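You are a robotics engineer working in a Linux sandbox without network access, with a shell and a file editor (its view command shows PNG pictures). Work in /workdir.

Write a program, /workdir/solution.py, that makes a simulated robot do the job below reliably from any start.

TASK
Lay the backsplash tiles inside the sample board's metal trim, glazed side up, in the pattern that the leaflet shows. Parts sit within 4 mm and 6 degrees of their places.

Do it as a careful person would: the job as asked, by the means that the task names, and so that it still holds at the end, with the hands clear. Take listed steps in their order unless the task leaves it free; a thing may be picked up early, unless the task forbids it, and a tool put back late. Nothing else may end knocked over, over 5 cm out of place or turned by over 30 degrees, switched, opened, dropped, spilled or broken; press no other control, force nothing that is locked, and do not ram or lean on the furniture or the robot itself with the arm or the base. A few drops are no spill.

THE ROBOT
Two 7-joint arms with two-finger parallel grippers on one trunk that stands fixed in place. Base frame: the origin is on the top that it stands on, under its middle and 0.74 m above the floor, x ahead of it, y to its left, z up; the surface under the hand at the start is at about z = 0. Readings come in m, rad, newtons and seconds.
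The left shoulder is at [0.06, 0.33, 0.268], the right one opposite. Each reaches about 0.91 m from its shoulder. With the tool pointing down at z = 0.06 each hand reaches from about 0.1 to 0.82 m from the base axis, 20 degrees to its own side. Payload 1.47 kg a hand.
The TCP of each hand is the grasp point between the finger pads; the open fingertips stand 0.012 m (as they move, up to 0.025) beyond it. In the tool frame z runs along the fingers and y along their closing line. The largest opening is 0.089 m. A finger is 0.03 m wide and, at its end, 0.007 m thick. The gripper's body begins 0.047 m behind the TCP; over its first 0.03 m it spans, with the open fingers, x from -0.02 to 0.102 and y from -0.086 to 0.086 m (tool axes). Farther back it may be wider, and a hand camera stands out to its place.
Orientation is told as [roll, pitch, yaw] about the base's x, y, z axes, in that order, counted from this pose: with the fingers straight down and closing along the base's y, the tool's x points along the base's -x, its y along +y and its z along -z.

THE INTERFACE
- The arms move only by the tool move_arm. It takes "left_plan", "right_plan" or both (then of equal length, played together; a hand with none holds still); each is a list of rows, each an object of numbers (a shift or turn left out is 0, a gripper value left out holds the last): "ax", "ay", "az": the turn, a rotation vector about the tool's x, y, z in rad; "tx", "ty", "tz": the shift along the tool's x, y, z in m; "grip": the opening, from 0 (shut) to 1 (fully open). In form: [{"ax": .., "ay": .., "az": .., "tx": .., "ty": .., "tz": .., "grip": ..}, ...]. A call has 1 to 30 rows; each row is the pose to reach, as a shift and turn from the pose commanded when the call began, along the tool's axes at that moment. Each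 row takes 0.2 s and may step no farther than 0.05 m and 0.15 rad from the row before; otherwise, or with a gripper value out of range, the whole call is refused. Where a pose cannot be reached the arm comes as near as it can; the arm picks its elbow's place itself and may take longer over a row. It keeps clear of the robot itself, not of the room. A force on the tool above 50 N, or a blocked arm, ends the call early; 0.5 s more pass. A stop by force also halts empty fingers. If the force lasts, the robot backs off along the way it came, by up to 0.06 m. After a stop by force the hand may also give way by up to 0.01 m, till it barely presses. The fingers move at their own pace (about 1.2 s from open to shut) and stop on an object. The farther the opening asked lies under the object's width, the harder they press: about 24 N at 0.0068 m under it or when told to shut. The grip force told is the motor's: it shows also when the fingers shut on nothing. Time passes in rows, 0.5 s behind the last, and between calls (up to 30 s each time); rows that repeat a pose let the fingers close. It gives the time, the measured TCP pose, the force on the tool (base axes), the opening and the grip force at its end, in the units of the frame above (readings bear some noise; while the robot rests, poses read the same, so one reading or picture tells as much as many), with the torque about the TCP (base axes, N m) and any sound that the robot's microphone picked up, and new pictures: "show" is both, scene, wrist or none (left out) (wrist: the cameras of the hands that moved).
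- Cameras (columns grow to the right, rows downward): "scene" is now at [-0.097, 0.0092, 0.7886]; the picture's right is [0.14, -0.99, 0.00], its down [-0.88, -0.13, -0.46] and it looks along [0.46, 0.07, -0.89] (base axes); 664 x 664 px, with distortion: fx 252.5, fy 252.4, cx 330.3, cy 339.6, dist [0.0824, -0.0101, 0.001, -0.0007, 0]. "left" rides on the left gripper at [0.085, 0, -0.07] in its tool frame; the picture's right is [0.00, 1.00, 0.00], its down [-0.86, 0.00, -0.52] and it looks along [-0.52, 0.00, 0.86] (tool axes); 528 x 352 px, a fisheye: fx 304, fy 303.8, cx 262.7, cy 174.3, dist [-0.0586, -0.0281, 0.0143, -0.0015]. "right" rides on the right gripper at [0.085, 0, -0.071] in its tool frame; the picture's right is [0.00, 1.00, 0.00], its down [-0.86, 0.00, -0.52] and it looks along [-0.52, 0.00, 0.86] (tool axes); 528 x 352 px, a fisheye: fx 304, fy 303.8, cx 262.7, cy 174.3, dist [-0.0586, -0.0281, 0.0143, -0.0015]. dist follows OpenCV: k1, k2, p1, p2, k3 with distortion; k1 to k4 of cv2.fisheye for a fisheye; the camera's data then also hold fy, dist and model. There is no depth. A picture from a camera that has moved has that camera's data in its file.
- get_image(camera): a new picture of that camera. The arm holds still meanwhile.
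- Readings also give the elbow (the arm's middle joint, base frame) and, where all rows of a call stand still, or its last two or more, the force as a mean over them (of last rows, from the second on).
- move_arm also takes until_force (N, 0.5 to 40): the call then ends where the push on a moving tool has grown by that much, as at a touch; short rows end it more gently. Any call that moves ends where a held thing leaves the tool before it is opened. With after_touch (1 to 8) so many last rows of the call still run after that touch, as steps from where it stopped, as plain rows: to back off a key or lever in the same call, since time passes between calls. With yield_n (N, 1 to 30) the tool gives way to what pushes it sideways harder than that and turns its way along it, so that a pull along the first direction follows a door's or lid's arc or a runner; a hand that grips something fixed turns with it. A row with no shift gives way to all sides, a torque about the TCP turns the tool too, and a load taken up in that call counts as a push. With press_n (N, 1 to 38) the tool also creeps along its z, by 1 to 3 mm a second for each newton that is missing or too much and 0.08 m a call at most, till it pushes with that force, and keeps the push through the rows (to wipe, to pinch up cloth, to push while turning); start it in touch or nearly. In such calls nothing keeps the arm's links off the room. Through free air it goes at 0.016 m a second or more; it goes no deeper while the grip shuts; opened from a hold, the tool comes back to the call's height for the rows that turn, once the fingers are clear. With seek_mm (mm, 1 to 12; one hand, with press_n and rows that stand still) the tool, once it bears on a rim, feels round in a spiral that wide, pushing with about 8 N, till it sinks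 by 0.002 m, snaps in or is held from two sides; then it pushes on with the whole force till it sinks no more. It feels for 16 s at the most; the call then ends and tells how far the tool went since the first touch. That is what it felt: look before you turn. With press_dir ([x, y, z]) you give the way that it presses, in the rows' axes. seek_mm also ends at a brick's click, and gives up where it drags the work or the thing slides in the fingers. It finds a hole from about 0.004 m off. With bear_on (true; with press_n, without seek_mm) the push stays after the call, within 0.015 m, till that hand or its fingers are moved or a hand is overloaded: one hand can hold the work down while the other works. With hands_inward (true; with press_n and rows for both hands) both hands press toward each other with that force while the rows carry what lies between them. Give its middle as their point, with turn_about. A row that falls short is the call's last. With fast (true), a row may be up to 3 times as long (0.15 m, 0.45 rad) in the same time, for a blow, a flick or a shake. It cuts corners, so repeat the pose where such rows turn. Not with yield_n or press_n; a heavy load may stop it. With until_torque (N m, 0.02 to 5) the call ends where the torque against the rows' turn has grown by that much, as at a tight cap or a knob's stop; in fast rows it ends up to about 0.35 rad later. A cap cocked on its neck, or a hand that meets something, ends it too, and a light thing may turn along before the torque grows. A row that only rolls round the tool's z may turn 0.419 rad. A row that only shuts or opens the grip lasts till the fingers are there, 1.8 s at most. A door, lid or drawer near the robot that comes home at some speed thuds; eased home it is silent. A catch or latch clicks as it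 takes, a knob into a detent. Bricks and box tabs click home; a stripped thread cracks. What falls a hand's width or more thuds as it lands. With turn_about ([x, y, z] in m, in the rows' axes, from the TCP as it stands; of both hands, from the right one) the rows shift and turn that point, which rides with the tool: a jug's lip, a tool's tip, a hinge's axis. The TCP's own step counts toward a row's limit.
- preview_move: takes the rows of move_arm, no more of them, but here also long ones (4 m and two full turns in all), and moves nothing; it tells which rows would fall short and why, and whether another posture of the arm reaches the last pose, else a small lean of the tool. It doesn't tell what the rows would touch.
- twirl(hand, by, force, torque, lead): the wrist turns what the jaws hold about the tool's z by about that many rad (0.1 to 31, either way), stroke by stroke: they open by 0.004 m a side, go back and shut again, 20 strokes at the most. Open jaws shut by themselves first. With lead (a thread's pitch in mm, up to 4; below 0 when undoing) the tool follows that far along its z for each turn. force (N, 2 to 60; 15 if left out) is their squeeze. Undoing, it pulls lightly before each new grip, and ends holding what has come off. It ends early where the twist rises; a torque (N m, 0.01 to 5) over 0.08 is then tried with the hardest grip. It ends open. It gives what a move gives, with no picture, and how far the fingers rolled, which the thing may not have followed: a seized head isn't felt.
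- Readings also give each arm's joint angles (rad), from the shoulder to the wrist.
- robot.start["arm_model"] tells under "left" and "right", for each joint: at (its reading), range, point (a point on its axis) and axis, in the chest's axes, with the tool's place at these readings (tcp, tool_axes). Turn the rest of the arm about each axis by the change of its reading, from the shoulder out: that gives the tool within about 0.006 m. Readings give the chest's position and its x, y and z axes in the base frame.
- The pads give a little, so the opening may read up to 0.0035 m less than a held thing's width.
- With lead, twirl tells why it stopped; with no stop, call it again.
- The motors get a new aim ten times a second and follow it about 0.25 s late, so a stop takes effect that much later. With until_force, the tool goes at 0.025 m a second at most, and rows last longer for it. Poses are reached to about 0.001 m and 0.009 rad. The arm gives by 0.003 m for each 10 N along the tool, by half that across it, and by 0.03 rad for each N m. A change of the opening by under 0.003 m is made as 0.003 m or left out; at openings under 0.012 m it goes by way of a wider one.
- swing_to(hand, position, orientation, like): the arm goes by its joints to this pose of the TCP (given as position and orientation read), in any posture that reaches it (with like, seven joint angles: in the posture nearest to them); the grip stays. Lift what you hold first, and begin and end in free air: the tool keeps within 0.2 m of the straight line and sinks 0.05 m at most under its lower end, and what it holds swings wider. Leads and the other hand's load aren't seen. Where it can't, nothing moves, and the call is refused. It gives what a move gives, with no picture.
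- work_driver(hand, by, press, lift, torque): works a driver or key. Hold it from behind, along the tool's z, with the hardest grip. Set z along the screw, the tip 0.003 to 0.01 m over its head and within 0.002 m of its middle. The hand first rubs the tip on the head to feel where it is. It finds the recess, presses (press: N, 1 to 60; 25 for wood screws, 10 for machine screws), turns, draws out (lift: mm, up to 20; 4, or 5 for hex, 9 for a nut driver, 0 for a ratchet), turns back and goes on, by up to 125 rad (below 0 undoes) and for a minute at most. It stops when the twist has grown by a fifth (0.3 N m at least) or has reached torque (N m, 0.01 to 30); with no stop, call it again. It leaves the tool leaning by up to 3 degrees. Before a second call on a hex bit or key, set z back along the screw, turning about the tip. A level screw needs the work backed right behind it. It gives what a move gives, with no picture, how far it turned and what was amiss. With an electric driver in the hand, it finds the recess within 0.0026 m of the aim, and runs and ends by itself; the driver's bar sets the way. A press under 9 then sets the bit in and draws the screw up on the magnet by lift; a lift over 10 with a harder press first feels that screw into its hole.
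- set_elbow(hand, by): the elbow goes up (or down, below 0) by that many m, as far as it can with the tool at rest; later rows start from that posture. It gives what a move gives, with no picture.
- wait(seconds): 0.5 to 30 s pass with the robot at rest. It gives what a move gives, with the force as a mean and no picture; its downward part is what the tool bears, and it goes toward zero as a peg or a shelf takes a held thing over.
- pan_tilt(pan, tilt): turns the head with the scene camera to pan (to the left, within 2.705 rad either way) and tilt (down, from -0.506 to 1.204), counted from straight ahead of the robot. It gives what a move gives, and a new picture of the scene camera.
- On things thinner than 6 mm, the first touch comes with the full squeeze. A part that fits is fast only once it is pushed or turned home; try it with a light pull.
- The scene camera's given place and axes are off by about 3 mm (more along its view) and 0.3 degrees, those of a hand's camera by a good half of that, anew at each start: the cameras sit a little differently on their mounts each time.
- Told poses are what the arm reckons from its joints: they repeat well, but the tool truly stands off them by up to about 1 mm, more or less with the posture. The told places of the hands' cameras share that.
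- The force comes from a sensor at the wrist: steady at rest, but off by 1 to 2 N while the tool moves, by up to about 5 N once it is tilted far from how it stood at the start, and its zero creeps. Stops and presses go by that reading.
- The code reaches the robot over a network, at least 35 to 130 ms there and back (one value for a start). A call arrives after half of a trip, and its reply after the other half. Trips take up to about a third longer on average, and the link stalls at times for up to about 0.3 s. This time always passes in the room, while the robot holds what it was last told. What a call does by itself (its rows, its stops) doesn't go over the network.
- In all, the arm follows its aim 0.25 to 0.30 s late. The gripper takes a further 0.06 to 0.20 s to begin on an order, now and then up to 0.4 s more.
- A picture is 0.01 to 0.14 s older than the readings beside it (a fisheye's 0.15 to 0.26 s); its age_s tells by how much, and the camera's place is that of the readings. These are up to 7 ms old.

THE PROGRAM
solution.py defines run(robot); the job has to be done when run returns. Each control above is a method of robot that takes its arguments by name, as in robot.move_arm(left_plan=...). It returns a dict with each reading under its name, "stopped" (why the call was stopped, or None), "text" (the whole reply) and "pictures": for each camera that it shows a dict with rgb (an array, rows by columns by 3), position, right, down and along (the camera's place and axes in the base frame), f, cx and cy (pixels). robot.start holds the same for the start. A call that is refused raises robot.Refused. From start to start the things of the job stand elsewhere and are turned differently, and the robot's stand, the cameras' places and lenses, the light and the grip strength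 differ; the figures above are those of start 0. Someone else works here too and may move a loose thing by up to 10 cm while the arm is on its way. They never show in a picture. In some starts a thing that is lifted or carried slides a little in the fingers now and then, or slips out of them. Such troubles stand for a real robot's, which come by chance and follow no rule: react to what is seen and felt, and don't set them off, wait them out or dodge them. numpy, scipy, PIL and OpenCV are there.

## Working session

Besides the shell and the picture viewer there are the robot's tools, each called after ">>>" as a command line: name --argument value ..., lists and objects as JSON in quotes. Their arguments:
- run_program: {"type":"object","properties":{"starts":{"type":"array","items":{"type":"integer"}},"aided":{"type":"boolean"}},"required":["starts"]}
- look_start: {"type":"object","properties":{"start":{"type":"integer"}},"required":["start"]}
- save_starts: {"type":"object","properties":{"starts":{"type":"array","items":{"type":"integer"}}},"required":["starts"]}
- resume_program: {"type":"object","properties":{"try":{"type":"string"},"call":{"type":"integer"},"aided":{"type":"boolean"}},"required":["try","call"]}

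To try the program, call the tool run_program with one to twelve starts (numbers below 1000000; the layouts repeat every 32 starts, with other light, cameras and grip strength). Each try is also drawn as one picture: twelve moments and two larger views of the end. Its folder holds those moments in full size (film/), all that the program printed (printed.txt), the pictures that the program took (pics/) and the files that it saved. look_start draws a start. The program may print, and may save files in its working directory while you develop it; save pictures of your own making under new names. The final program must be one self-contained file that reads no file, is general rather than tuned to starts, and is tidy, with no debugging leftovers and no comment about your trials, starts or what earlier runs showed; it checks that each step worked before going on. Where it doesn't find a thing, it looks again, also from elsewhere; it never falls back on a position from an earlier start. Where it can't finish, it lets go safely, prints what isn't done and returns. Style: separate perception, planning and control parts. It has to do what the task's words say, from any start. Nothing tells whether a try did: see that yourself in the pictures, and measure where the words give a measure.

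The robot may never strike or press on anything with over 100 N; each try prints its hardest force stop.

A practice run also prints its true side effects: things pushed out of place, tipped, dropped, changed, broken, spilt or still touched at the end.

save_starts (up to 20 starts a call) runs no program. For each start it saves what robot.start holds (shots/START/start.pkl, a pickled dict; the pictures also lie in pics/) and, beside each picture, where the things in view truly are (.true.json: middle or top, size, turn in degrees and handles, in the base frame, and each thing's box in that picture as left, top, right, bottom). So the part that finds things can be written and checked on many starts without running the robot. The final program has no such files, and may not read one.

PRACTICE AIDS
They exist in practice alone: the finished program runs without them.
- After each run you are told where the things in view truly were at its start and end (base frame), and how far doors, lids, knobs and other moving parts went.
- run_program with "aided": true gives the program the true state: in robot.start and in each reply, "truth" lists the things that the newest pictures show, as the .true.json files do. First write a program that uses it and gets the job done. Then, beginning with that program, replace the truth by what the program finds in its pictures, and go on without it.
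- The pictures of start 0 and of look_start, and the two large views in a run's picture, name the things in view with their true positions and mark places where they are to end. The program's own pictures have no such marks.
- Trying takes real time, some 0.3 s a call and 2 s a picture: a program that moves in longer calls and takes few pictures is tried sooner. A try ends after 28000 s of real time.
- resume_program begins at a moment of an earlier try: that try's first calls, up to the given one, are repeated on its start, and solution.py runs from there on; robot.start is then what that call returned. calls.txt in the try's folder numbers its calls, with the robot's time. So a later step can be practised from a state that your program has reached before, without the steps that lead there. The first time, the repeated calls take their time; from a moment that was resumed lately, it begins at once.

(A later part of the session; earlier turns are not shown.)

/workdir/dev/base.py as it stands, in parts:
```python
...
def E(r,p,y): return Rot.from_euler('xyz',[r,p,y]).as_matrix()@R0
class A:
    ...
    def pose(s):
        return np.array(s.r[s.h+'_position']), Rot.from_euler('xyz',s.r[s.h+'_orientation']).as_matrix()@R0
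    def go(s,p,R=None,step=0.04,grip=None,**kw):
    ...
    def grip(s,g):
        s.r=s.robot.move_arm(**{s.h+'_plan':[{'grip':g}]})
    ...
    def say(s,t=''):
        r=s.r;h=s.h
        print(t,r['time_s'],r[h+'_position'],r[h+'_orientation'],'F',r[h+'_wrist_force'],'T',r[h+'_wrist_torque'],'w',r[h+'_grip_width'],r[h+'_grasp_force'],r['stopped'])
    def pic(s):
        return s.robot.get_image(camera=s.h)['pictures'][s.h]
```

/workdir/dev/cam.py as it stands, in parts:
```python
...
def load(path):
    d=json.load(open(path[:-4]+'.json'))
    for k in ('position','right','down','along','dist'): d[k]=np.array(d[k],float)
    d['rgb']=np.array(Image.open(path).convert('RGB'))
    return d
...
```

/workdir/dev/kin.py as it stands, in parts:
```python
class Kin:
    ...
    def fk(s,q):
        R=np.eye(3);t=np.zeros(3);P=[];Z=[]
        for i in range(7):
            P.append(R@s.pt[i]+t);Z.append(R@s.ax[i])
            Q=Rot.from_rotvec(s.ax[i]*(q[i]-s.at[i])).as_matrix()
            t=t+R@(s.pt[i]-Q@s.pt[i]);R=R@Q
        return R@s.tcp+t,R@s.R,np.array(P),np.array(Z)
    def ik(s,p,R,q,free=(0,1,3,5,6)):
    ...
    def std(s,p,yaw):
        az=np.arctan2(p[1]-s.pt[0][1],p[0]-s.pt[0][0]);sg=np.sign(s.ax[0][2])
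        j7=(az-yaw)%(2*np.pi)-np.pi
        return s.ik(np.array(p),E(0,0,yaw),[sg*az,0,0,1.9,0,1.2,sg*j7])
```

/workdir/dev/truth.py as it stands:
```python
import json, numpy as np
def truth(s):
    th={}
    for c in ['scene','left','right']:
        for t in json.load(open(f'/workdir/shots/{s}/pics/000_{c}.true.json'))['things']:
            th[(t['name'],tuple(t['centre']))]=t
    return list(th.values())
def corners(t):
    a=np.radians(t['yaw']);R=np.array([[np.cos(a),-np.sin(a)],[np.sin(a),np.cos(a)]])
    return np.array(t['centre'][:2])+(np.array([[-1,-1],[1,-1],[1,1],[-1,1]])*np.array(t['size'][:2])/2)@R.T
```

```bash
cd /workdir && d=$(ls -d runs/* | tail -1); cat $d/printed.txt | sed 's/no clear posture reaches the last pose from here/NOPOST/; s/another posture of the arm reaches the last pose/OTHERPOST/; s/(1 is at the shoulder)//' | cut -c1-220 | sort -s -k1,1n -k2,2n; cp -r $d/pics keep/rest1
```

```text
swing left [-0.599 -0.611  0.     2.294  0.     1.458  0.001] [-0.578, -0.613, -0.021, 2.295, -0.007, 1.457, 0.005] 3.6 8.23962950706482
swing right [-0.6   -0.61   0.     2.294  0.     1.458 -0.   ] [-0.579, -0.606, -0.016, 2.29, -0.009, 1.463, 0.012] 7.2 8.045889139175415
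swing left [ 0.245 -0.369  0.     2.647  0.     0.864 -0.005] [0.234, -0.367, 0.014, 2.642, 0.0, 0.869, 0.0] 10.1 3.81669545173645
swing left [-0.599 -0.611  0.     2.294  0.     1.458  0.001] [-0.578, -0.609, -0.017, 2.292, -0.007, 1.463, 0.009] 16.5 3.2216813564300537
swing right [ 0.244 -0.37   0.     2.647  0.     0.864 -0.005] [0.232, -0.365, 0.016, 2.644, 0.002, 0.867, -0.007] 18.3 3.1106133460998535
swing right [-0.6   -0.61   0.     2.294  0.     1.458 -0.   ] [-0.581, -0.609, -0.016, 2.292, -0.005, 1.461, 0.007] 24.4 3.606412172317505
0 0.17 0.431 0.149 left j7 -2.7 row 1, 2 (row 1: joint 4, 7 at its end ; short by 0.01 m and 0.14 rad; NOPOST; it does with the tool turned by [-0.244, -0.087, 0.0] rad about the base axes)
0 0.17 0.431 0.149 left j7 0.4 row 2 (row 2: joint 2, 4 at its end ; short by 0.053 m and 0.0 rad; OTHERPOST)
0 0.17 0.431 0.149 right j7 -2.0 row 1, 2 (row 1: the arm would meet the other arm; short by 0.166 m and 0.75 rad; NOPOST)
0 0.17 0.431 0.149 right j7 1.1 row 1, 2 (row 1: the arm is stretched; short by 0.057 m and 0.0 rad; NOPOST; it does with the tool turned by [0.506, 0.157, 0.0] rad about the base axes)
1 0.168 -0.323 0.108 left j7 -2.9 row 1, 2 (row 1: the arm would meet the other arm; short by 0.097 m and 0.262 rad; NOPOST)
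1 0.168 -0.323 0.108 left j7 0.2 row 1, 2 (row 1: the arm would meet the other arm; short by 0.109 m and 0.244 rad; NOPOST)
1 0.168 -0.323 0.108 right j7 -1.4 row 1, 2 (row 1: the arm would meet the robot's body; short by 0.033 m and 0.175 rad; NOPOST)
1 0.168 -0.323 0.108 right j7 1.7 row 1, 2 (row 1: the arm would meet the robot's body; short by 0.045 m and 0.384 rad; NOPOST)
3 0.112 -0.175 0.163 left j7 1.0 row 1, 2 (row 1: the arm would meet the other arm; short by 0.021 m and 0.087 rad; NOPOST; it does with the tool turned by [-0.209, -0.157, 0.0] rad about the base axes)
3 0.112 -0.175 0.163 left j7 -2.1 row 1, 2 (row 1: the arm would meet the other arm; short by 0.021 m and 0.035 rad; NOPOST; it does with the tool turned by [-0.035, -0.262, 0.0] rad about the base axes)
3 0.112 -0.175 0.163 right j7 -2.5 row 2 (row 2: joint 2, 4 at its end ; short by 0.031 m and 0.0 rad; OTHERPOST)
3 0.112 -0.175 0.163 right j7 0.6 row 2 (row 2: joint 2, 4 at its end ; short by 0.031 m and 0.0 rad; OTHERPOST)
4 0.185 0.253 0.147 left j7 0.0 row 2 (row 2: joint 2, 4 at its end ; short by 0.057 m and 0.0 rad; OTHERPOST)
4 0.185 0.253 0.147 left j7 -3.1 row 1, 2 (row 1: the arm would meet the robot's body; short by 0.023 m and 0.332 rad; NOPOST; it does with the tool turned by [-0.105, 0.506, 0.0] rad about the base axes)
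4 0.185 0.253 0.147 right j7 1.9 row 1, 2 (row 1: the arm would meet the other arm; short by 0.043 m and 0.07 rad; NOPOST; it does with the tool turned by [-0.227, 0.14, 0.0] rad about the base axes)
4 0.185 0.253 0.147 right j7 -1.2 row 1, 2 (row 1: the arm would meet the other arm; short by 0.063 m and 0.262 rad; NOPOST; it does with the tool turned by [-0.105, 0.506, 0.0] rad about the base axes)
6 0.22 0.345 0.161 left j7 -3.0 row 1, 2 (row 1: the arm would meet the robot's body; short by 0.013 m and 0.227 rad; NOPOST; it does with the tool turned by [-0.175, 0.192, 0.0] rad about the base axes)
6 0.22 0.345 0.161 left j7 0.1 row 2 (row 2: joint 2, 4 at its end ; short by 0.034 m and 0.0 rad; OTHERPOST)
6 0.22 0.345 0.161 right j7 -1.8 row 1, 2 (row 1: the arm would meet the other arm; short by 0.04 m and 0.175 rad; NOPOST; it does with the tool turned by [0.384, 0.367, 0.0] rad about the base axes)
6 0.22 0.345 0.161 right j7 1.4 OK
8 0.165 -0.45 0.159 left j7 2.6 row 1, 2 (row 1: the arm would meet the other arm; short by 0.23 m and 1.187 rad; NOPOST)
8 0.165 -0.45 0.159 left j7 -0.5 row 1, 2 (row 1: the arm is stretched; short by 0.076 m and 0.07 rad; NOPOST)
8 0.165 -0.45 0.159 right j7 -3.1 row 1, 2 (row 1: the arm would meet the robot's body; short by 0.03 m and 0.192 rad; NOPOST; it does with the tool turned by [0.209, 0.157, 0.0] rad about the base axes)
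8 0.165 -0.45 0.159 right j7 0.1 row 2 (row 2: joint 2, 4 at its end ; short by 0.038 m and 0.0 rad; OTHERPOST)
9 0.064 0.121 0.209 left j7 -2.7 OK
9 0.064 0.121 0.209 left j7 0.4 OK
9 0.064 0.121 0.209 right j7 0.4 OK
9 0.064 0.121 0.209 right j7 -2.7 OK
10 0.132 -0.041 0.298 left j7 1.9 OK
10 0.132 -0.041 0.298 left j7 -1.3 OK
10 0.132 -0.041 0.298 right j7 -1.7 OK
10 0.132 -0.041 0.298 right j7 1.4 OK
10 0.157 -0.225 0.143 left j7 -0.2 row 1, 2 (row 1: the arm would meet the other arm; short by 0.051 m and 0.087 rad; NOPOST; it does with the tool turned by [-0.244, -0.105, 0.0] rad about the base axes)
10 0.157 -0.225 0.143 left j7 2.9 row 1, 2 (row 1: the arm would meet the other arm; short by 0.041 m and 0.332 rad; NOPOST; it does with the tool turned by [-0.105, 0.244, 0.0] rad about the base axes)
10 0.157 -0.225 0.143 right j7 2.0 row 2 (row 2: joint 2, 4 at its end ; short by 0.065 m and 0.0 rad; OTHERPOST)
10 0.157 -0.225 0.143 right j7 -1.1 row 2 (row 2: joint 2, 4 at its end ; short by 0.065 m and 0.0 rad; OTHERPOST)
10 0.168 0.412 0.136 left j7 2.3 row 2 (row 2: joint 2, 4 at its end ; short by 0.072 m and 0.0 rad; OTHERPOST)
10 0.168 0.412 0.136 left j7 -0.9 row 2 (row 2: joint 2, 4 at its end ; short by 0.072 m and 0.0 rad; OTHERPOST)
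10 0.168 0.412 0.136 right j7 3.1 row 1, 2 (row 1: the arm would meet the robot's body; short by 0.096 m and 0.262 rad; NOPOST)
10 0.168 0.412 0.136 right j7 -0.1 row 1, 2 (row 1: the arm would meet the other arm; short by 0.109 m and 0.192 rad; NOPOST)
11 0.045 -0.215 0.116 left j7 2.9 row 1, 2 (row 1: the arm would meet the other arm; short by 0.08 m and 0.593 rad; NOPOST; it does with the tool turned by [-0.262, -0.052, 0.0] rad about the base axes)
11 0.045 -0.215 0.116 left j7 -0.2 row 1, 2 (row 1: the arm would meet the other arm; short by 0.088 m and 0.175 rad; NOPOST)
11 0.045 -0.215 0.116 right j7 -0.0 row 1, 2 (row 1: the arm would meet the robot's body; short by 0.093 m and 0.401 rad; NOPOST; it does with the tool turned by [-0.157, -0.209, 0.0] rad about the base axes)
11 0.045 -0.215 0.116 right j7 3.1 row 1, 2 (row 1: the arm would meet the robot's body; short by 0.122 m and 0.593 rad; NOPOST)
11 0.07 0.165 0.165 left j7 0.2 row 2 (row 2: joint 2, 4 at its end ; short by 0.032 m and 0.0 rad; OTHERPOST)
11 0.07 0.165 0.165 left j7 -2.9 row 1, 2 (row 1: the arm would meet the robot's body; short by 0.025 m and 0.122 rad; NOPOST; it does with the tool turned by [0.035, 0.262, 0.0] rad about the base axes)
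11 0.07 0.165 0.165 right j7 -3.0 row 1, 2 (row 1: the arm would meet the other arm; short by 0.02 m and 0.175 rad; NOPOST; it does with the tool turned by [0.035, 0.262, 0.0] rad about the base axes)
11 0.07 0.165 0.165 right j7 0.1 row 1, 2 (row 1: the arm would meet the other arm; short by 0.029 m and 0.07 rad; NOPOST; it does with the tool turned by [0.035, 0.262, 0.0] rad about the base axes)
11 0.178 0.365 0.123 left j7 2.0 row 1, 2 (row 1: the arm would meet the robot's body; short by 0.03 m and 0.175 rad; NOPOST)
11 0.178 0.365 0.123 left j7 -1.2 row 1, 2 (row 1: the arm would meet the robot's body; short by 0.015 m and 0.105 rad; NOPOST)
11 0.178 0.365 0.123 right j7 3.1 row 1, 2 (row 1: the arm would meet the robot's body; short by 0.059 m and 0.175 rad; NOPOST)
11 0.178 0.365 0.123 right j7 -0.1 row 1, 2 (row 1: the arm would meet the other arm; short by 0.067 m and 0.122 rad; NOPOST)
12 0.202 0.311 0.143 left j7 -2.9 row 1, 2 (row 1: the arm would meet the robot's body; short by 0.015 m and 0.244 rad; NOPOST; it does with the tool turned by [-0.471, 0.209, 0.0] rad about the base axes)
12 0.202 0.311 0.143 left j7 0.3 row 2 (row 2: joint 2, 4 at its end ; short by 0.063 m and 0.0 rad; OTHERPOST)
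12 0.202 0.311 0.143 right j7 -1.4 row 1, 2 (row 1: the arm would meet the other arm; short by 0.049 m and 0.192 rad; NOPOST; it does with the tool turned by [0.209, 0.471, 0.0] rad about the base axes)
12 0.202 0.311 0.143 right j7 1.8 row 2 (row 2: the arm would meet the other arm; short by 0.031 m and 0.0 rad; NOPOST; it does with the tool turned by [0.105, 0.244, 0.0] rad about the base axes)
14 0.178 -0.265 0.135 left j7 1.9 row 1, 2 (row 1: the arm would meet the other arm; short by 0.075 m and 0.401 rad; NOPOST; it does with the tool turned by [-0.262, 0.017, 0.0] rad about the base axes)
14 0.178 -0.265 0.135 left j7 -1.3 row 1, 2 (row 1: the arm would meet the other arm; short by 0.055 m and 0.017 rad; NOPOST; it does with the tool turned by [-0.262, 0.017, 0.0] rad about the base axes)
14 0.178 -0.265 0.135 right j7 -2.6 row 1, 2 (row 1: the arm would meet the robot's body; short by 0.004 m and 0.052 rad; OTHERPOST)
14 0.178 -0.265 0.135 right j7 0.6 row 2 (row 2: joint 2, 4 at its end ; short by 0.075 m and 0.0 rad; OTHERPOST)
14 0.182 0.378 0.131 left j7 -0.4 row 2 (row 2: joint 2, 4 at its end ; short by 0.077 m and 0.0 rad; OTHERPOST)
14 0.182 0.378 0.131 left j7 2.8 row 1, 2 (row 1: the arm would meet the robot's body; short by 0.017 m and 0.157 rad; NOPOST; it does with the tool turned by [-0.349, 0.384, 0.0] rad about the base axes)
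14 0.182 0.378 0.131 right j7 0.7 row 2 (row 2: the arm would meet the other arm; short by 0.061 m and 0.0 rad; NOPOST; it does with the tool turned by [0.384, 0.349, 0.0] rad about the base axes)
14 0.182 0.378 0.131 right j7 -2.5 row 1, 2 (row 1: the arm would meet the other arm; short by 0.166 m and 0.908 rad; NOPOST)
15 0.18 -0.245 0.147 left j7 0.2 row 1, 2 (row 1: the arm would meet the other arm; short by 0.043 m and 0.105 rad; NOPOST; it does with the tool turned by [-0.262, -0.017, 0.0] rad about the base axes)
15 0.18 -0.245 0.147 left j7 -3.0 row 1, 2 (row 1: the arm would meet the other arm; short by 0.036 m and 0.122 rad; NOPOST; it does with the tool turned by [-0.017, 0.262, 0.0] rad about the base axes)
15 0.18 -0.245 0.147 right j7 2.2 row 2 (row 2: joint 2, 4 at its end ; short by 0.057 m and 0.0 rad; OTHERPOST)
15 0.18 -0.245 0.147 right j7 -1.0 row 2 (row 2: joint 2, 4 at its end ; short by 0.057 m and 0.0 rad; OTHERPOST)
15 0.209 0.313 0.15 left j7 -0.4 row 2 (row 2: joint 2, 4 at its end ; short by 0.054 m and 0.0 rad; OTHERPOST)
15 0.209 0.313 0.15 left j7 2.7 row 1, 2 (row 1: the arm would meet the robot's body; short by 0.006 m and 0.07 rad; NOPOST; it does with the tool turned by [-0.07, 0.244, 0.0] rad about the base axes)
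15 0.209 0.313 0.15 right j7 1.0 OK
15 0.209 0.313 0.15 right j7 -2.1 row 1, 2 (row 1: the arm would meet the other arm; short by 0.072 m and 0.401 rad; NOPOST; it does with the tool turned by [0.122, 0.227, 0.0] rad about the base axes)
```

```bash
cd /workdir
cat dev/base.py dev/kin.py > solution.py; cat >> solution.py <<'EOF'
def run(robot):
    np.set_printoptions(precision=3,suppress=True)
    S=robot.start
    arms={h:A(robot,h) for h in ('left','right')}
    K={h:Kin(S['arm_model'][h],np.array(S['chest position'])) for h in arms}
    def swing(h,p,yaw,j5=0):
        q,e=K[h].std(p,yaw)
        if j5:
            for f in np.linspace(0,1,6)[1:]:
                q[4]=j5*f; q,e=K[h].ik(np.array(p),E(0,0,yaw),q,free=(0,1,2,3,5,6))
        r=robot.swing_to(hand=h,position=list(map(float,p)),orientation=[0,0,float((yaw+np.pi)%(2*np.pi)-np.pi)],like=list(map(float,q)))
        for a in arms.values(): a.r=r
        print('swing',h,q,e,r[h+'_joint angles'],r['time_s'])
    def prev(a,poses):
        p0,Ra=a.pose();rows=[]
        for p,R in poses:
            rows.append(dict(zip(('tx','ty','tz','ax','ay','az'),map(float,np.r_[Ra.T@(np.array(p)-p0),Rot.from_matrix(Ra.T@R).as_rotvec()]))))
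        t=robot.preview_move(**{a.h+'_plan':rows})['text']
        if 'every row' in t: return 'OK'
        return ('B' if 'body' in t else 'J' if 'joint' in t else '?')+t.split('short by ')[1].split(' ')[0][1:]
    a=arms['right']
    swing('right',[0.32,-0.33,0.16],np.pi,0.6); a.pic(); a.grip(0.7)
    for r in (0.125,0.135,0.15,0.18):
        print(r,[prev(a,[([0.06+r,-0.33,z],E(0,0,np.pi+dy)) for z in (0.08,0.03)]) for dy in (-2.2,-1.57,-0.8,0,0.8,1.57,2.2)])
    swing('right',[0.32,-0.33,0.16],np.pi); a.grip(0)
    def tilted(t,dy): return Rot.from_rotvec([0,t,0]).as_matrix()@E(0,0,np.pi+dy)
    for r in (0.09,0.108):
      for t in (0.3,0.4,0.5):
        print(r,t,[prev(a,[(np.array([0.06+r,-0.33,z])-0.0245*tilted(t,dy)[:,2],tilted(t,dy)) for z in (0.05,0.012)]) for dy in (-1.57,-0.8,0,0.8,1.57)])
    R=tilted(0.45,0); off=R@np.array([0.015,0,0.0245])
    c=np.array([0.170,-0.323,0.012])
    a.go(c-off+[0,0,0.04],R); a.say('above'); a.pic()
    a.go(c-off+[0,0,0.006],R); a.say('above')
    a.go(c-off-[0,0,0.01],step=0.001,until_force=2); a.say('touch')
    p,_=a.pose()
    a.go(p+[0.03,-0.18,0],step=0.012,press_n=6,press_dir=list(map(float,R.T@[0,0,-1]))); a.say('drag'); a.pic()
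    p,_=a.pose()
    a.go(p+[0.05,0,0.1]); a.pic()
    # pick the white tile at 0.435,-0.293
    def pick(c,yaw,w,e):
        R=E(0,0,yaw)
        a.go([*c,0.13],R,grip=(w+0.014)/0.089); a.pic()
        z=0.012-0.004+e
        a.go([*c,z+0.015],R); a.go([*c,z+0.015],R); a.pic()
        a.go([*c,z],R,step=0.005,until_force=4); a.say('down')
        a.grip(0); a.say('grip'); a.pic()
        a.go([*c,0.085],R,step=0.015); a.say('lift'); a.pic()
    def place(c,yaw,w,e):
        R=E(0,0,yaw)
        a.go([*c,0.085],R,step=0.03); a.go([*c,0.0328+e+0.016],R); a.say('hover'); a.pic()
        a.go([*c,0.0328+e],R,step=0.002,until_force=3); a.say('in'); a.pic()
        a.grip((w+0.008)/0.089); a.say('open'); print([k for k in a.r]); a.pic()
        a.go([*c,0.12],R); a.pic()
    B=np.array([0.3155,-0.072]); th=np.radians(-88); ex=np.array([np.cos(th),np.sin(th)]); ey=np.array([-ex[1],ex[0]])
    pick([0.435,-0.293],np.radians(-89+90+180),0.049,0.0232)
    place(B-0.05*ex+0.023*ey,th+np.pi*1.5,0.049,0.0232)
    pick([0.416,-0.476],np.radians(95+90),0.024,0.0254)
    place(B-0.0895*ex,th+np.pi*1.5,0.024,0.0254)
    pick([0.457,-0.404],np.radians(-81+270),0.049,0.0232)
    place(B+0.12*ex,th+np.pi*1.5,0.049,0.0232)
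    a.go([0.33,-0.072,0.25]);a.pic()
EOF
```

```text
(no output)
```

>>> run_program --starts '[1]'

```text
start 1: the program ran to its end; ended at 87 s after 131 calls; force stops 0; side effects: none; picture: runs/008_start1/film.png
truly, at the start (base frame, m): tile sample board middle [0.311, -0.072, 0.015], turned -88.0 degrees; angled tile middle [0.304, -0.368, 0.006], turned 89.0 degrees; angled tile middle [0.448, 0.241, 0.006], turned 170.0 degrees; liner tile middle [0.416, -0.476, 0.006], turned 95.0 degrees; mini subway tile middle [0.262, 0.205, 0.006], turned -14.0 degrees; mini subway tile middle [0.168, -0.323, 0.006], turned 176.0 degrees; flower tile middle [0.609, 0.251, 0.006], turned 173.0 degrees; mini subway tile middle [0.585, 0.168, 0.006], turned 77.0 degrees; mini subway tile middle [0.435, -0.293, 0.006], turned -89.0 degrees; liner tile middle [0.424, 0.392, 0.006], turned -109.0 degrees; angled tile middle [0.457, -0.404, 0.006], turned -81.0 degrees; angled tile middle [0.581, 0.388, 0.006], turned -3.0 degrees; leaflet middle [0.669, -0.146, 0.133], turned -89.0 degrees
truly, at the end (base frame, m): tile sample board middle [0.311, -0.072, 0.015], turned -88.0 degrees; angled tile middle [0.304, -0.368, 0.006], turned 89.0 degrees; angled tile middle [0.448, 0.241, 0.006], turned 170.0 degrees; liner tile middle [0.314, 0.018, 0.026], turned 93.0 degrees; mini subway tile middle [0.262, 0.205, 0.006], turned -14.0 degrees; mini subway tile middle [0.168, -0.323, 0.006], turned 176.0 degrees; flower tile middle [0.609, 0.251, 0.006], turned 173.0 degrees; mini subway tile middle [0.585, 0.168, 0.006], turned 77.0 degrees; mini subway tile middle [0.338, -0.021, 0.026], turned -88.0 degrees; liner tile middle [0.424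, 0.392, 0.006], turned -109.0 degrees; angled tile middle [0.32, -0.191, 0.026], turned -88.0 degrees; angled tile middle [0.581, 0.388, 0.006], turned -3.0 degrees; leaflet middle [0.669, -0.146, 0.133], turned -89.0 degrees
0.005, -3.049] F [0.1, -0.2, 0.3] T [0.03, 0.01, 0.0] w 0.0375 0.0 None
grip 55.0 [0.4164, -0.4759, 0.0327] [0.002, 0.005, -3.049] F [-0.2, -0.2, 0.4] T [0.02, -0.04, 0.0] w 0.024 23.9 None
lift 56.5 [0.4158, -0.4758, 0.0855] [0.0, -0.004, -3.058] F [0.1, 0.0, -0.9] T [-0.01, 0.02, -0.01] w 0.024 23.4 None
hover 61.5 [0.3125, 0.0175, 0.0739] [0.0, 0.0, -3.105] F [0.2, 0.1, -0.7] T [-0.01, 0.02, 0.0] w 0.024 24.0 None
in 64.0 [0.3132, 0.017, 0.0607] [0.0, 0.0, -3.105] F [0.9, 0.0, -0.3] T [-0.01, 0.0, 0.01] w 0.024 24.1 stopped in row 8 (right hand): the force on the tool changed by as much as was asked; the commanded pose now lies on the row's line, as far along as the tool got
open 65.3 [0.3131, 0.017, 0.0607] [0.0, 0.0, -3.105] F [-0.1, -0.1, 0.2] T [0.0, -0.01, 0.0] w 0.0324 0.0 None
['stopped', 'text', 'time_s', 'left_position', 'left_orientation', 'left_wrist_force', 'left_mean force', 'left_wrist_torque', 'left_grip_width', 'left_grasp_force', 'left_joint angles', 'left_elbow', 'right_position', 'right_orientation', 'right_wrist_force', 'right_mean force', 'right_wrist_torque', 'right_grip_width', 'right_grasp_force', 'right_joint angles', 'right_elbow', "right joints allow a turn about the tool's z of", 'chest position', 'chest axes', 'head pan, tilt', 'pictures']
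down 73.1 [0.4574, -0.4042, 0.032] [-0.005, -0.002, -2.984] F [0.1, 0.0, 0.3] T [-0.01, 0.03, 0.0] w 0.0633 0.0 None
grip 75.0 [0.4574, -0.4042, 0.0319] [-0.007, -0.002, -2.985] F [0.2, -0.3, 0.3] T [0.02, 0.01, -0.01] w 0.0489 23.9 None
lift 76.5 [0.4565, -0.4041, 0.0849] [0.002, -0.002, -2.984] F [0.2, 0.0, -0.9] T [-0.01, 0.04, -0.01] w 0.0489 23.7 None
hover 79.8 [0.3193, -0.1928, 0.0724] [0.004, -0.002, -3.11] F [0.2, 0.0, -0.5] T [-0.01, 0.02, -0.01] w 0.0489 23.6 None
in 82.3 [0.3196, -0.1913, 0.0564] [0.003, -0.002, -3.101] F [0.0, -0.1, -0.6] T [0.02, -0.01, 0.0] w 0.0489 23.9 None
open 83.7 [0.3196, -0.1913, 0.0564] [0.003, -0.002, -3.101] F [0.0, -0.1, 0.3] T [0.0, 0.01, 0.0] w 0.0573 0.1 None
['stopped', 'text', 'time_s', 'left_position', 'left_orientation', 'left_wrist_force', 'left_mean force', 'left_wrist_torque', 'left_grip_width', 'left_grasp_force', 'left_joint angles', 'left_elbow', 'right_position', 'right_orientation', 'right_wrist_force', 'right_mean force', 'right_wrist_torque', 'right_grip_width', 'right_grasp_force', 'right_joint angles', 'right_elbow', "right joints allow a turn about the tool's z of", 'chest position', 'chest axes', 'head pan, tilt', 'pictures']
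```

```bash
cd /workdir && d=$(ls -d runs/* | tail -1); cat $d/printed.txt | cut -c1-200 | head -24; cp -r $d/pics keep/exp2; cat > dev/sheet.py <<'EOF'
import sys,glob
from PIL import Image, ImageDraw
def sheet(fs,out,cols=3,scale=1.0):
    w,h=int(528*scale),int(352*scale)
    W=Image.new('RGB',(w*cols,h*((len(fs)+cols-1)//cols)))
    for i,f in enumerate(fs):
        m=Image.open(f).convert('RGB'); m.thumbnail((w,h)); ImageDraw.Draw(m).text((4,4),f.split('/')[-1],fill=(255,0,255)); W.paste(m,((i%cols)*w,(i//cols)*h))
    W.save(out)
if __name__=='__main__':
    fs=sorted(f for f in glob.glob(sys.argv[1]+'/*.png') if not f.split('/')[-1].startswith('000'))
    sheet(fs[int(sys.argv[2]):int(sys.argv[3])],'/workdir/pics/sheet.png',int(sys.argv[4]) if len(sys.argv)>4 else 3,float(sys.argv[5]) if len(sys.argv)>5 else 1.0)
EOF
python3 dev/sheet.py keep/exp2 0 30 5 0.7
```

```text
swing right [-0.76  -0.896  0.728  2.797  0.6    1.169 -0.513] 1.520875939830153e-08 [-0.787, -0.92, 0.747, 2.798, 0.627, 1.187, -0.538] 2.9
0.125 ['J.023', 'B.027', 'J.023', 'J.023', 'J.023', 'B.026', 'B.028']
0.135 ['J.015', 'B.018', 'J.014', 'J.014', 'J.014', 'B.017', 'J.015']
0.15 ['J.051', 'J.051', 'J.051', 'J.051', 'J.051', 'J.051', 'J.051']
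0.18 ['B.02', 'B.02', 'B.02', 'B.02', 'B.02', 'OK', 'OK']
swing right [-0.001 -0.688  0.     2.833  0.     0.996 -0.   ] 3.142406100787522e-05 [-0.002, -0.691, 0.0, 2.836, 0.0, 0.997, 0.002] 8.2
0.09 0.3 ['B.02', 'B.01', 'B.022', 'B.01', 'B.017']
0.09 0.4 ['B.008', 'B.009', 'B.01', 'B.009', 'B.008']
0.09 0.5 ['B.038', 'B.009', 'B.01', 'B.009', 'B.037']
0.108 0.3 ['B.01', 'OK', 'OK', 'OK', 'B.01']
0.108 0.4 ['OK', 'OK', 'OK', 'OK', 'OK']
0.108 0.5 ['OK', 'OK', 'OK', 'OK', 'OK']
above 14.2 [0.1695, -0.3233, 0.082] [-0.002, -0.442, 3.142] F [0.4, -0.1, 0.1] T [0.01, 0.06, -0.02] w 0.0 17.0 None
above 15.1 [0.1686, -0.3233, 0.0683] [-0.002, -0.449, 3.14] F [0.2, -0.2, 0.4] T [0.01, 0.0, -0.01] w 0.0 16.0 None
touch 22.6 [0.1684, -0.3229, 0.0537] [-0.002, -0.449, 3.141] F [0.1, -0.2, 0.1] T [0.02, 0.01, -0.01] w 0.0 16.3 None
drag 26.4 [0.1992, -0.5028, 0.0302] [-0.004, -0.449, 3.141] F [0.2, 0.1, 0.1] T [-0.01, 0.03, -0.01] w 0.0 16.8 None
down 33.7 [0.4347, -0.2918, 0.0314] [0.007, 0.005, -3.126] F [0.1, -0.2, 0.1] T [0.03, 0.01, 0.0] w 0.0633 0.2 None
grip 35.6 [0.435, -0.2921, 0.0316] [0.007, 0.007, -3.117] F [0.6, 0.0, 0.1] T [-0.03, 0.06, 0.0] w 0.0489 23.3 None
lift 37.1 [0.4352, -0.293, 0.0846] [-0.005, -0.007, -3.126] F [0.5, -0.2, -1.2] T [0.02, 0.07, 0.0] w 0.0489 23.2 None
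hover 40.6 [0.3358, -0.0213, 0.0716] [-0.004, 0.002, -3.1] F [0.3, -0.2, -0.9] T [0.01, 0.04, 0.0] w 0.0489 23.6 None
in 43.0 [0.3365, -0.0206, 0.0562] [0.003, 0.0, -3.108] F [-0.1, 0.3, -1.0] T [-0.05, 0.01, 0.0] w 0.0489 23.8 None
open 44.2 [0.3369, -0.0205, 0.0565] [0.005, 0.0, -3.108] F [0.1, 0.0, -0.2] T [0.0, 0.03, -0.01] w 0.0564 0.1 None
['stopped', 'text', 'time_s', 'left_position', 'left_orientation', 'left_wrist_force', 'left_mean force', 'left_wrist_torque', 'left_grip_width', 'left_grasp_force', 'left_joint angles', 'left_elbow',
down 53.8 [0.4164, -0.4759, 0.0327] [0.002, 0.005, -3.049] F [0.1, -0.2, 0.3] T [0.03, 0.01, 0.0] w 0.0375 0.0 None
```

View /workdir/pics/sheet.png

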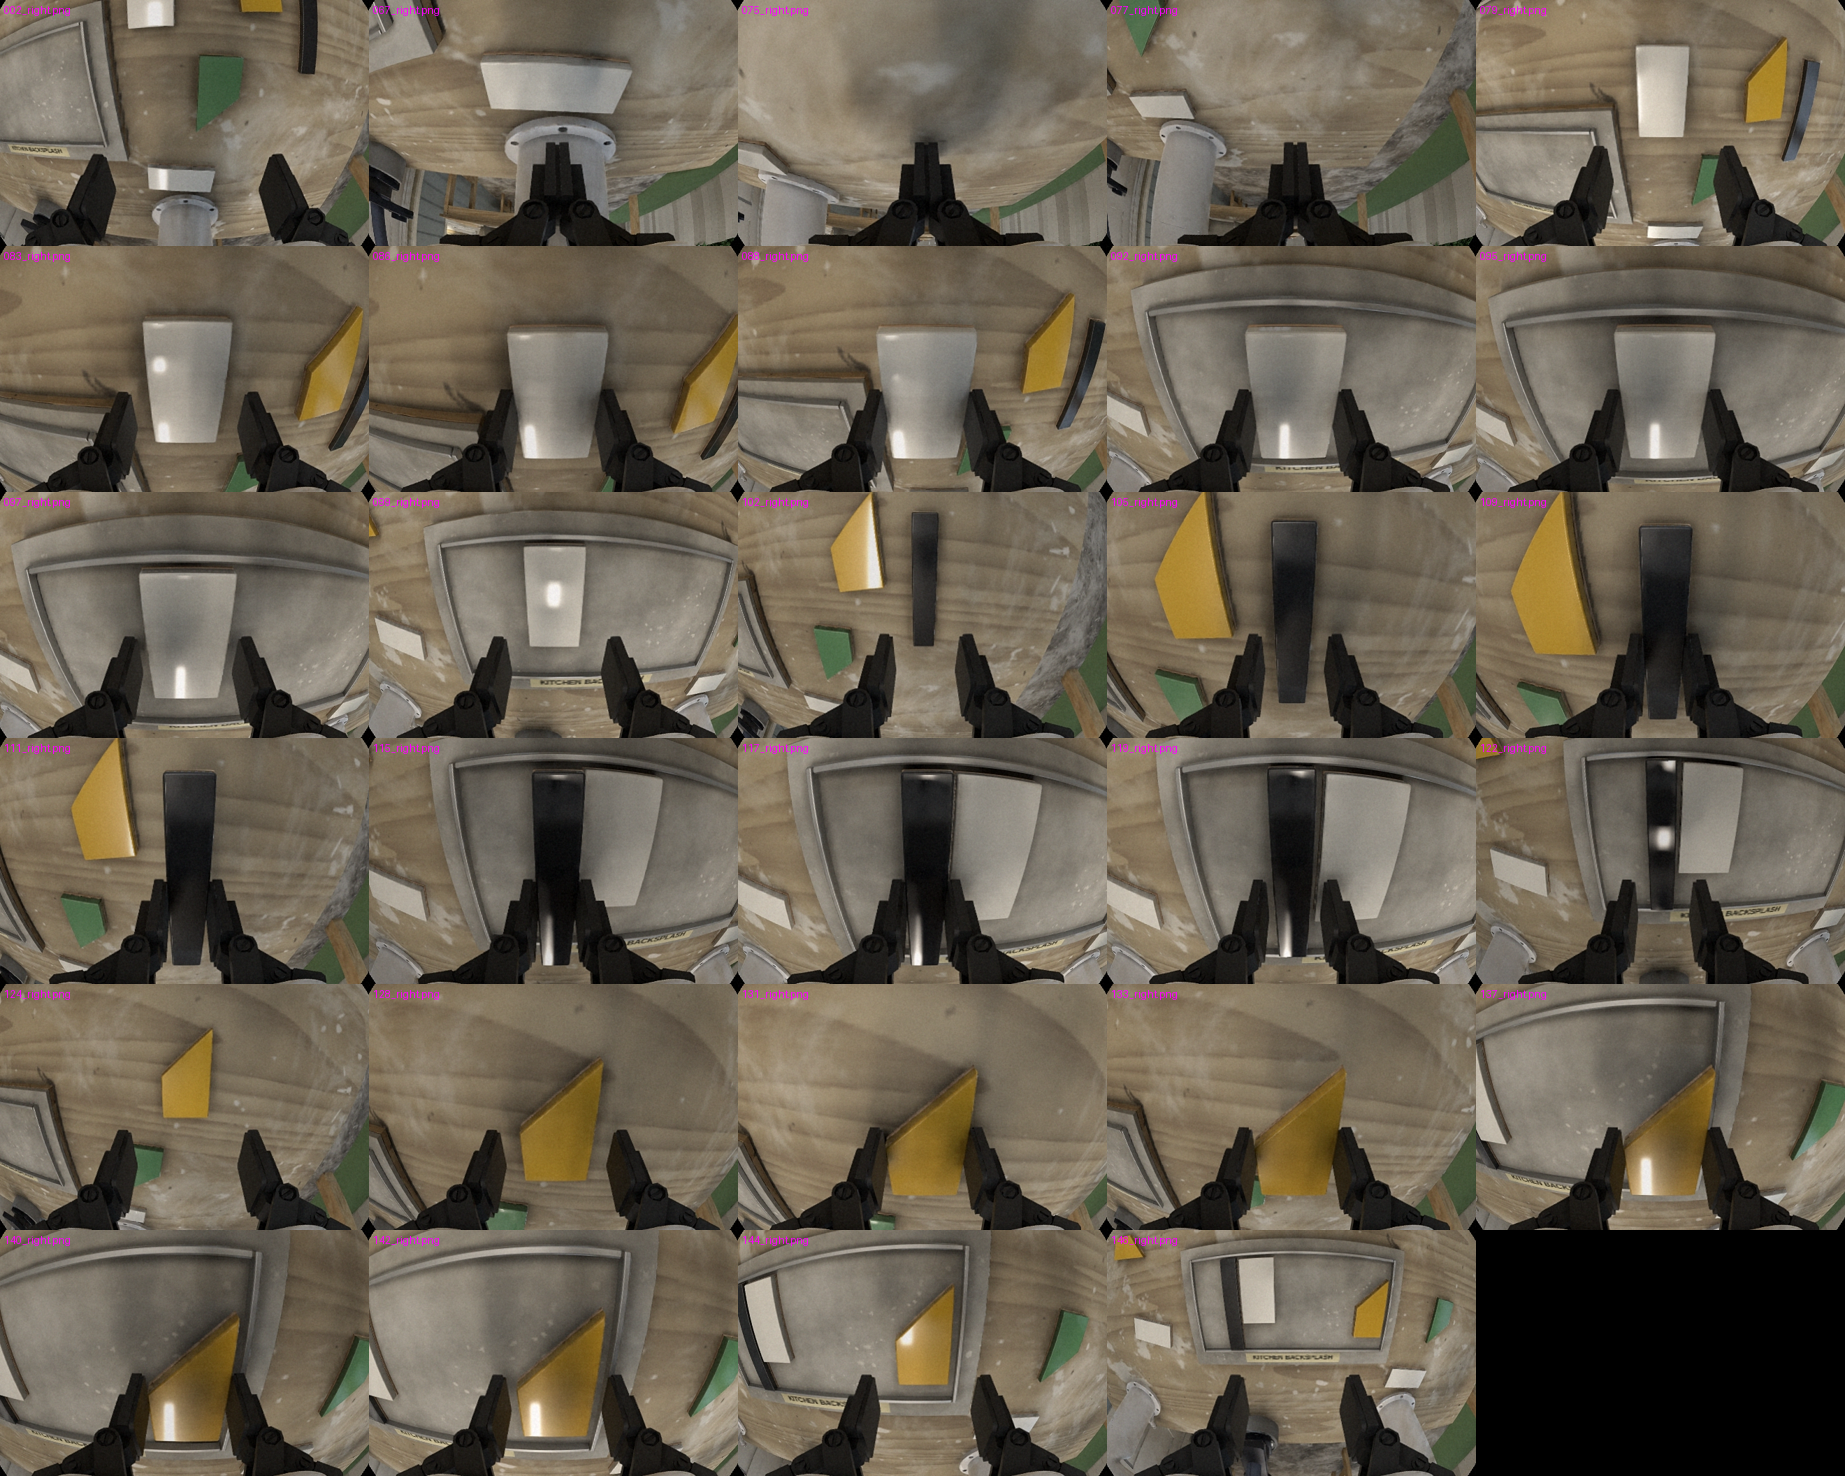

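```bash
cd /workdir/dev
cat base.py kin.py > k_.py; cat >> k_.py <<'EOF'
import pickle
from truth import *
np.set_printoptions(precision=2,suppress=True)
d=pickle.load(open('../shots/0/start.pkl','rb'))
K=Kin(d['arm_model']['right'],np.array(d['chest position']))
for r in (0.13,0.16,0.19,0.3):
  for z in (0.03,):
    q,e=K.std([0.06+0.3,-0.33,z],np.pi)
    for j5 in np.arange(0.1,3.05,0.1):
        q[4]=j5; q,e=K.ik(np.array([0.36,-0.33,z]),E(0,0,np.pi),q,free=(0,1,2,3,5,6))
        if round(j5,1) in (0.5,1.0,1.5,2.0,2.5,3.0):
            u=q.copy()
            for rr in np.linspace(0.3,r,10): u,e=K.ik(np.array([0.06+rr,-0.33,z]),E(0,0,np.pi),u,free=(0,1,2,3,5,6))
            print(r,z,u,round(e,4),'elbow',K.fk(u)[2][3]-[0.06,-0.33,0])
slots=[(-0.125,-0.037),(-0.125,0.037),(-.0875,0),(-.05,.025),(-.025,-.05)]
for s in range(16):
    B=[t for t in truth(s) if 'board' in t['name']][0];a=np.radians(B['yaw']);R=np.array([[np.cos(a),-np.sin(a)],[np.sin(a),np.cos(a)]])
    P=np.array(B['centre'][:2])+(np.vstack([slots,-np.array(slots)])+[0,0.005])@R.T
    print(s,'min r left %.3f right %.3f pole %.3f'%(np.hypot(*(P-[0.06,0.33]).T).min(),np.hypot(*(P-[0.06,-0.33]).T).min(),np.hypot(*P.T).min()),end=' | ')
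EOF
python3 k_.py; rm k_.py
```

```text
0.13 0.03 [ 0.07 -1.63  0.48  3.5   0.5   1.31 -0.09] 0.0 elbow [-0.3  0.   0.3]
0.13 0.03 [ 0.04 -1.55  0.97  3.46  1.    1.37 -0.23] 0.0 elbow [-0.29  0.03  0.3 ]
0.13 0.03 [-0.07 -1.7   1.54  3.43  1.5   1.69 -0.36] 0.0 elbow [-0.29  0.07  0.23]
0.13 0.03 [ 0.03 -1.92  2.13  3.45  2.    2.07 -0.27] 0.0 elbow [-0.27  0.04  0.14]
0.13 0.03 [ 0.09 -1.86  2.59  3.49  2.5   2.15 -0.13] 0.0 elbow [-0.27  0.    0.14]
0.13 0.03 [ 0.03 -1.79  3.02  3.5   3.    2.15 -0.03] 0.0 elbow [-0.27 -0.    0.15]
0.16 0.03 [-0.11 -0.87  0.42  3.32  0.5   0.7  -0.23] 0.0 elbow [-0.19  0.04  0.49]
0.16 0.03 [-0.35 -0.97  0.91  3.28  1.    0.89 -0.49] 0.0 elbow [-0.2   0.11  0.46]
0.16 0.03 [-0.62 -1.61  1.5   3.23  1.5   1.6  -0.71] 0.0 elbow [-0.21  0.21  0.26]
0.16 0.03 [-0.41 -2.37  2.12  3.26  2.    2.43 -0.56] 0.0 elbow [-0.15  0.11  0.04]
0.16 0.03 [-0.13 -2.49  2.64  3.31  2.5   2.64 -0.3 ] 0.0 elbow [-0.14  0.04  0.01]
0.16 0.03 [-0.02 -2.49  3.04  3.34  3.    2.68 -0.06] 0.0 elbow [-0.14  0.01  0.  ]
0.19 0.03 [-0.22 -0.59  0.45  3.21  0.5   0.53 -0.28] 0.0 elbow [-0.12  0.05  0.54]
0.19 0.03 [-0.56 -0.74  0.98  3.16  1.    0.73 -0.58] 0.0 elbow [-0.13  0.13  0.5 ]
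0.19 0.03 [-0.87 -1.54  1.5   3.1   1.5   1.55 -0.83] 0.0 elbow [-0.15  0.26  0.28]
0.19 0.03 [-0.67 -2.52  2.    3.14  2.    2.52 -0.67] 0.0 elbow [-0.09  0.13  0.02]
0.19 0.03 [-0.28 -2.7   2.57  3.2   2.5   2.75 -0.36] 0.0 elbow [-0.07  0.05 -0.02]
0.19 0.03 [-0.05 -2.72  3.03  3.23  3.    2.8  -0.08] 0.0 elbow [-0.07  0.01 -0.02]
0.3 0.03 [-1.08 -0.22  1.2   2.83  0.5   0.44 -0.35] 0.0 elbow [0.02 0.06 0.56]
0.3 0.03 [-1.32 -0.55  1.51  2.78  1.    0.67 -0.71] 0.0 elbow [0.01 0.16 0.52]
0.3 0.03 [-1.38 -1.46  1.54  2.72  1.5   1.48 -0.95] 0.0 elbow [-0.   0.3  0.3]
0.3 0.03 [-1.44 -2.53  1.48  2.76  2.    2.46 -0.8 ] 0.0 elbow [0.03 0.18 0.03]
0.3 0.03 [-1.45 -2.91  1.54  2.82  2.5   2.76 -0.45] 0.0 elbow [ 0.04  0.07 -0.02]
0.3 0.03 [-1.1  -3.09  2.    2.85  3.    2.83 -0.1 ] 0.0 elbow [ 0.05  0.01 -0.03]
0 min r left 0.263 right 0.351 pole 0.150 | 1 min r left 0.351 right 0.259 pole 0.270 | 2 min r left 0.259 right 0.387 pole 0.284 | 3 min r left 0.329 right 0.329 pole 0.305 | 4 min r left 0.386 right 0.291 pole 0.233 | 5 min r left 0.322 right 0.324 pole 0.171 | 6 min r left 0.193 right 0.374 pole 0.239 | 7 min r left 0.313 right 0.307 pole 0.283 | 8 min r left 0.364 right 0.265 pole 0.172 | 9 min r left 0.329 right 0.329 pole 0.305 | 10 min r left 0.297 right 0.418 pole 0.326 | 11 min r left 0.299 right 0.221 pole 0.206 | 12 min r left 0.231 right 0.247 pole 0.175 | 13 min r left 0.399 right 0.301 pole 0.251 | 14 min r left 0.216 right 0.253 pole 0.164 | 15 min r left 0.399 right 0.278 pole 0.313 | 
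```

```bash
cd /workdir && python3 -c "
from PIL import Image
fs=['092','114','122','137']
W=Image.new('RGB',(1760,1400))
for i,f in enumerate(fs): W.paste(Image.open(f'keep/exp2/{f}_right.png').crop((44,0,484,350)).resize((880,700),Image.BICUBIC),((i%2)*880,(i//2)*700))
W.save('pics/z.png')"
```

```text
Traceback (most recent call last):
  File "<string>", line 5, in <module>
    for i,f in enumerate(fs): W.paste(Image.open(f'keep/exp2/{f}_right.png').crop((44,0,484,350)).resize((880,700),Image.BICUBIC),((i%2)*880,(i//2)*700))
                                      ~~~~~~~~~~^^^^^^^^^^^^^^^^^^^^^^^^^^^^
FileNotFoundError: [Errno 2] No such file or directory: 'keep/exp2/114_right.png'
```

View /workdir/pics/z.png

```text
The path /workdir/pics/z.png does not exist. Please provide a valid path.
```

```bash
cd /workdir && ls keep/exp2/*right.png | xargs -n1 basename | tr '\n' ' '; python3 -c "
from PIL import Image
import glob
F=sorted(glob.glob('keep/exp2/*right.png'))[1:]
W=Image.new('RGB',(1760,1400))
for i,k in enumerate([8,16,19,24]): W.paste(Image.open(F[k]).crop((44,0,484,350)).resize((880,700),Image.BICUBIC),((i%2)*880,(i//2)*700))
W.save('pics/z.png')"
```

```text
000_right.png 002_right.png 067_right.png 075_right.png 077_right.png 079_right.png 083_right.png 086_right.png 088_right.png 092_right.png 095_right.png 097_right.png 099_right.png 102_right.png 105_right.png 109_right.png 111_right.png 115_right.png 117_right.png 119_right.png 122_right.png 124_right.png 128_right.png 131_right.png 133_right.png 137_right.png 140_right.png 142_right.png 144_right.png 146_right.png 
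```

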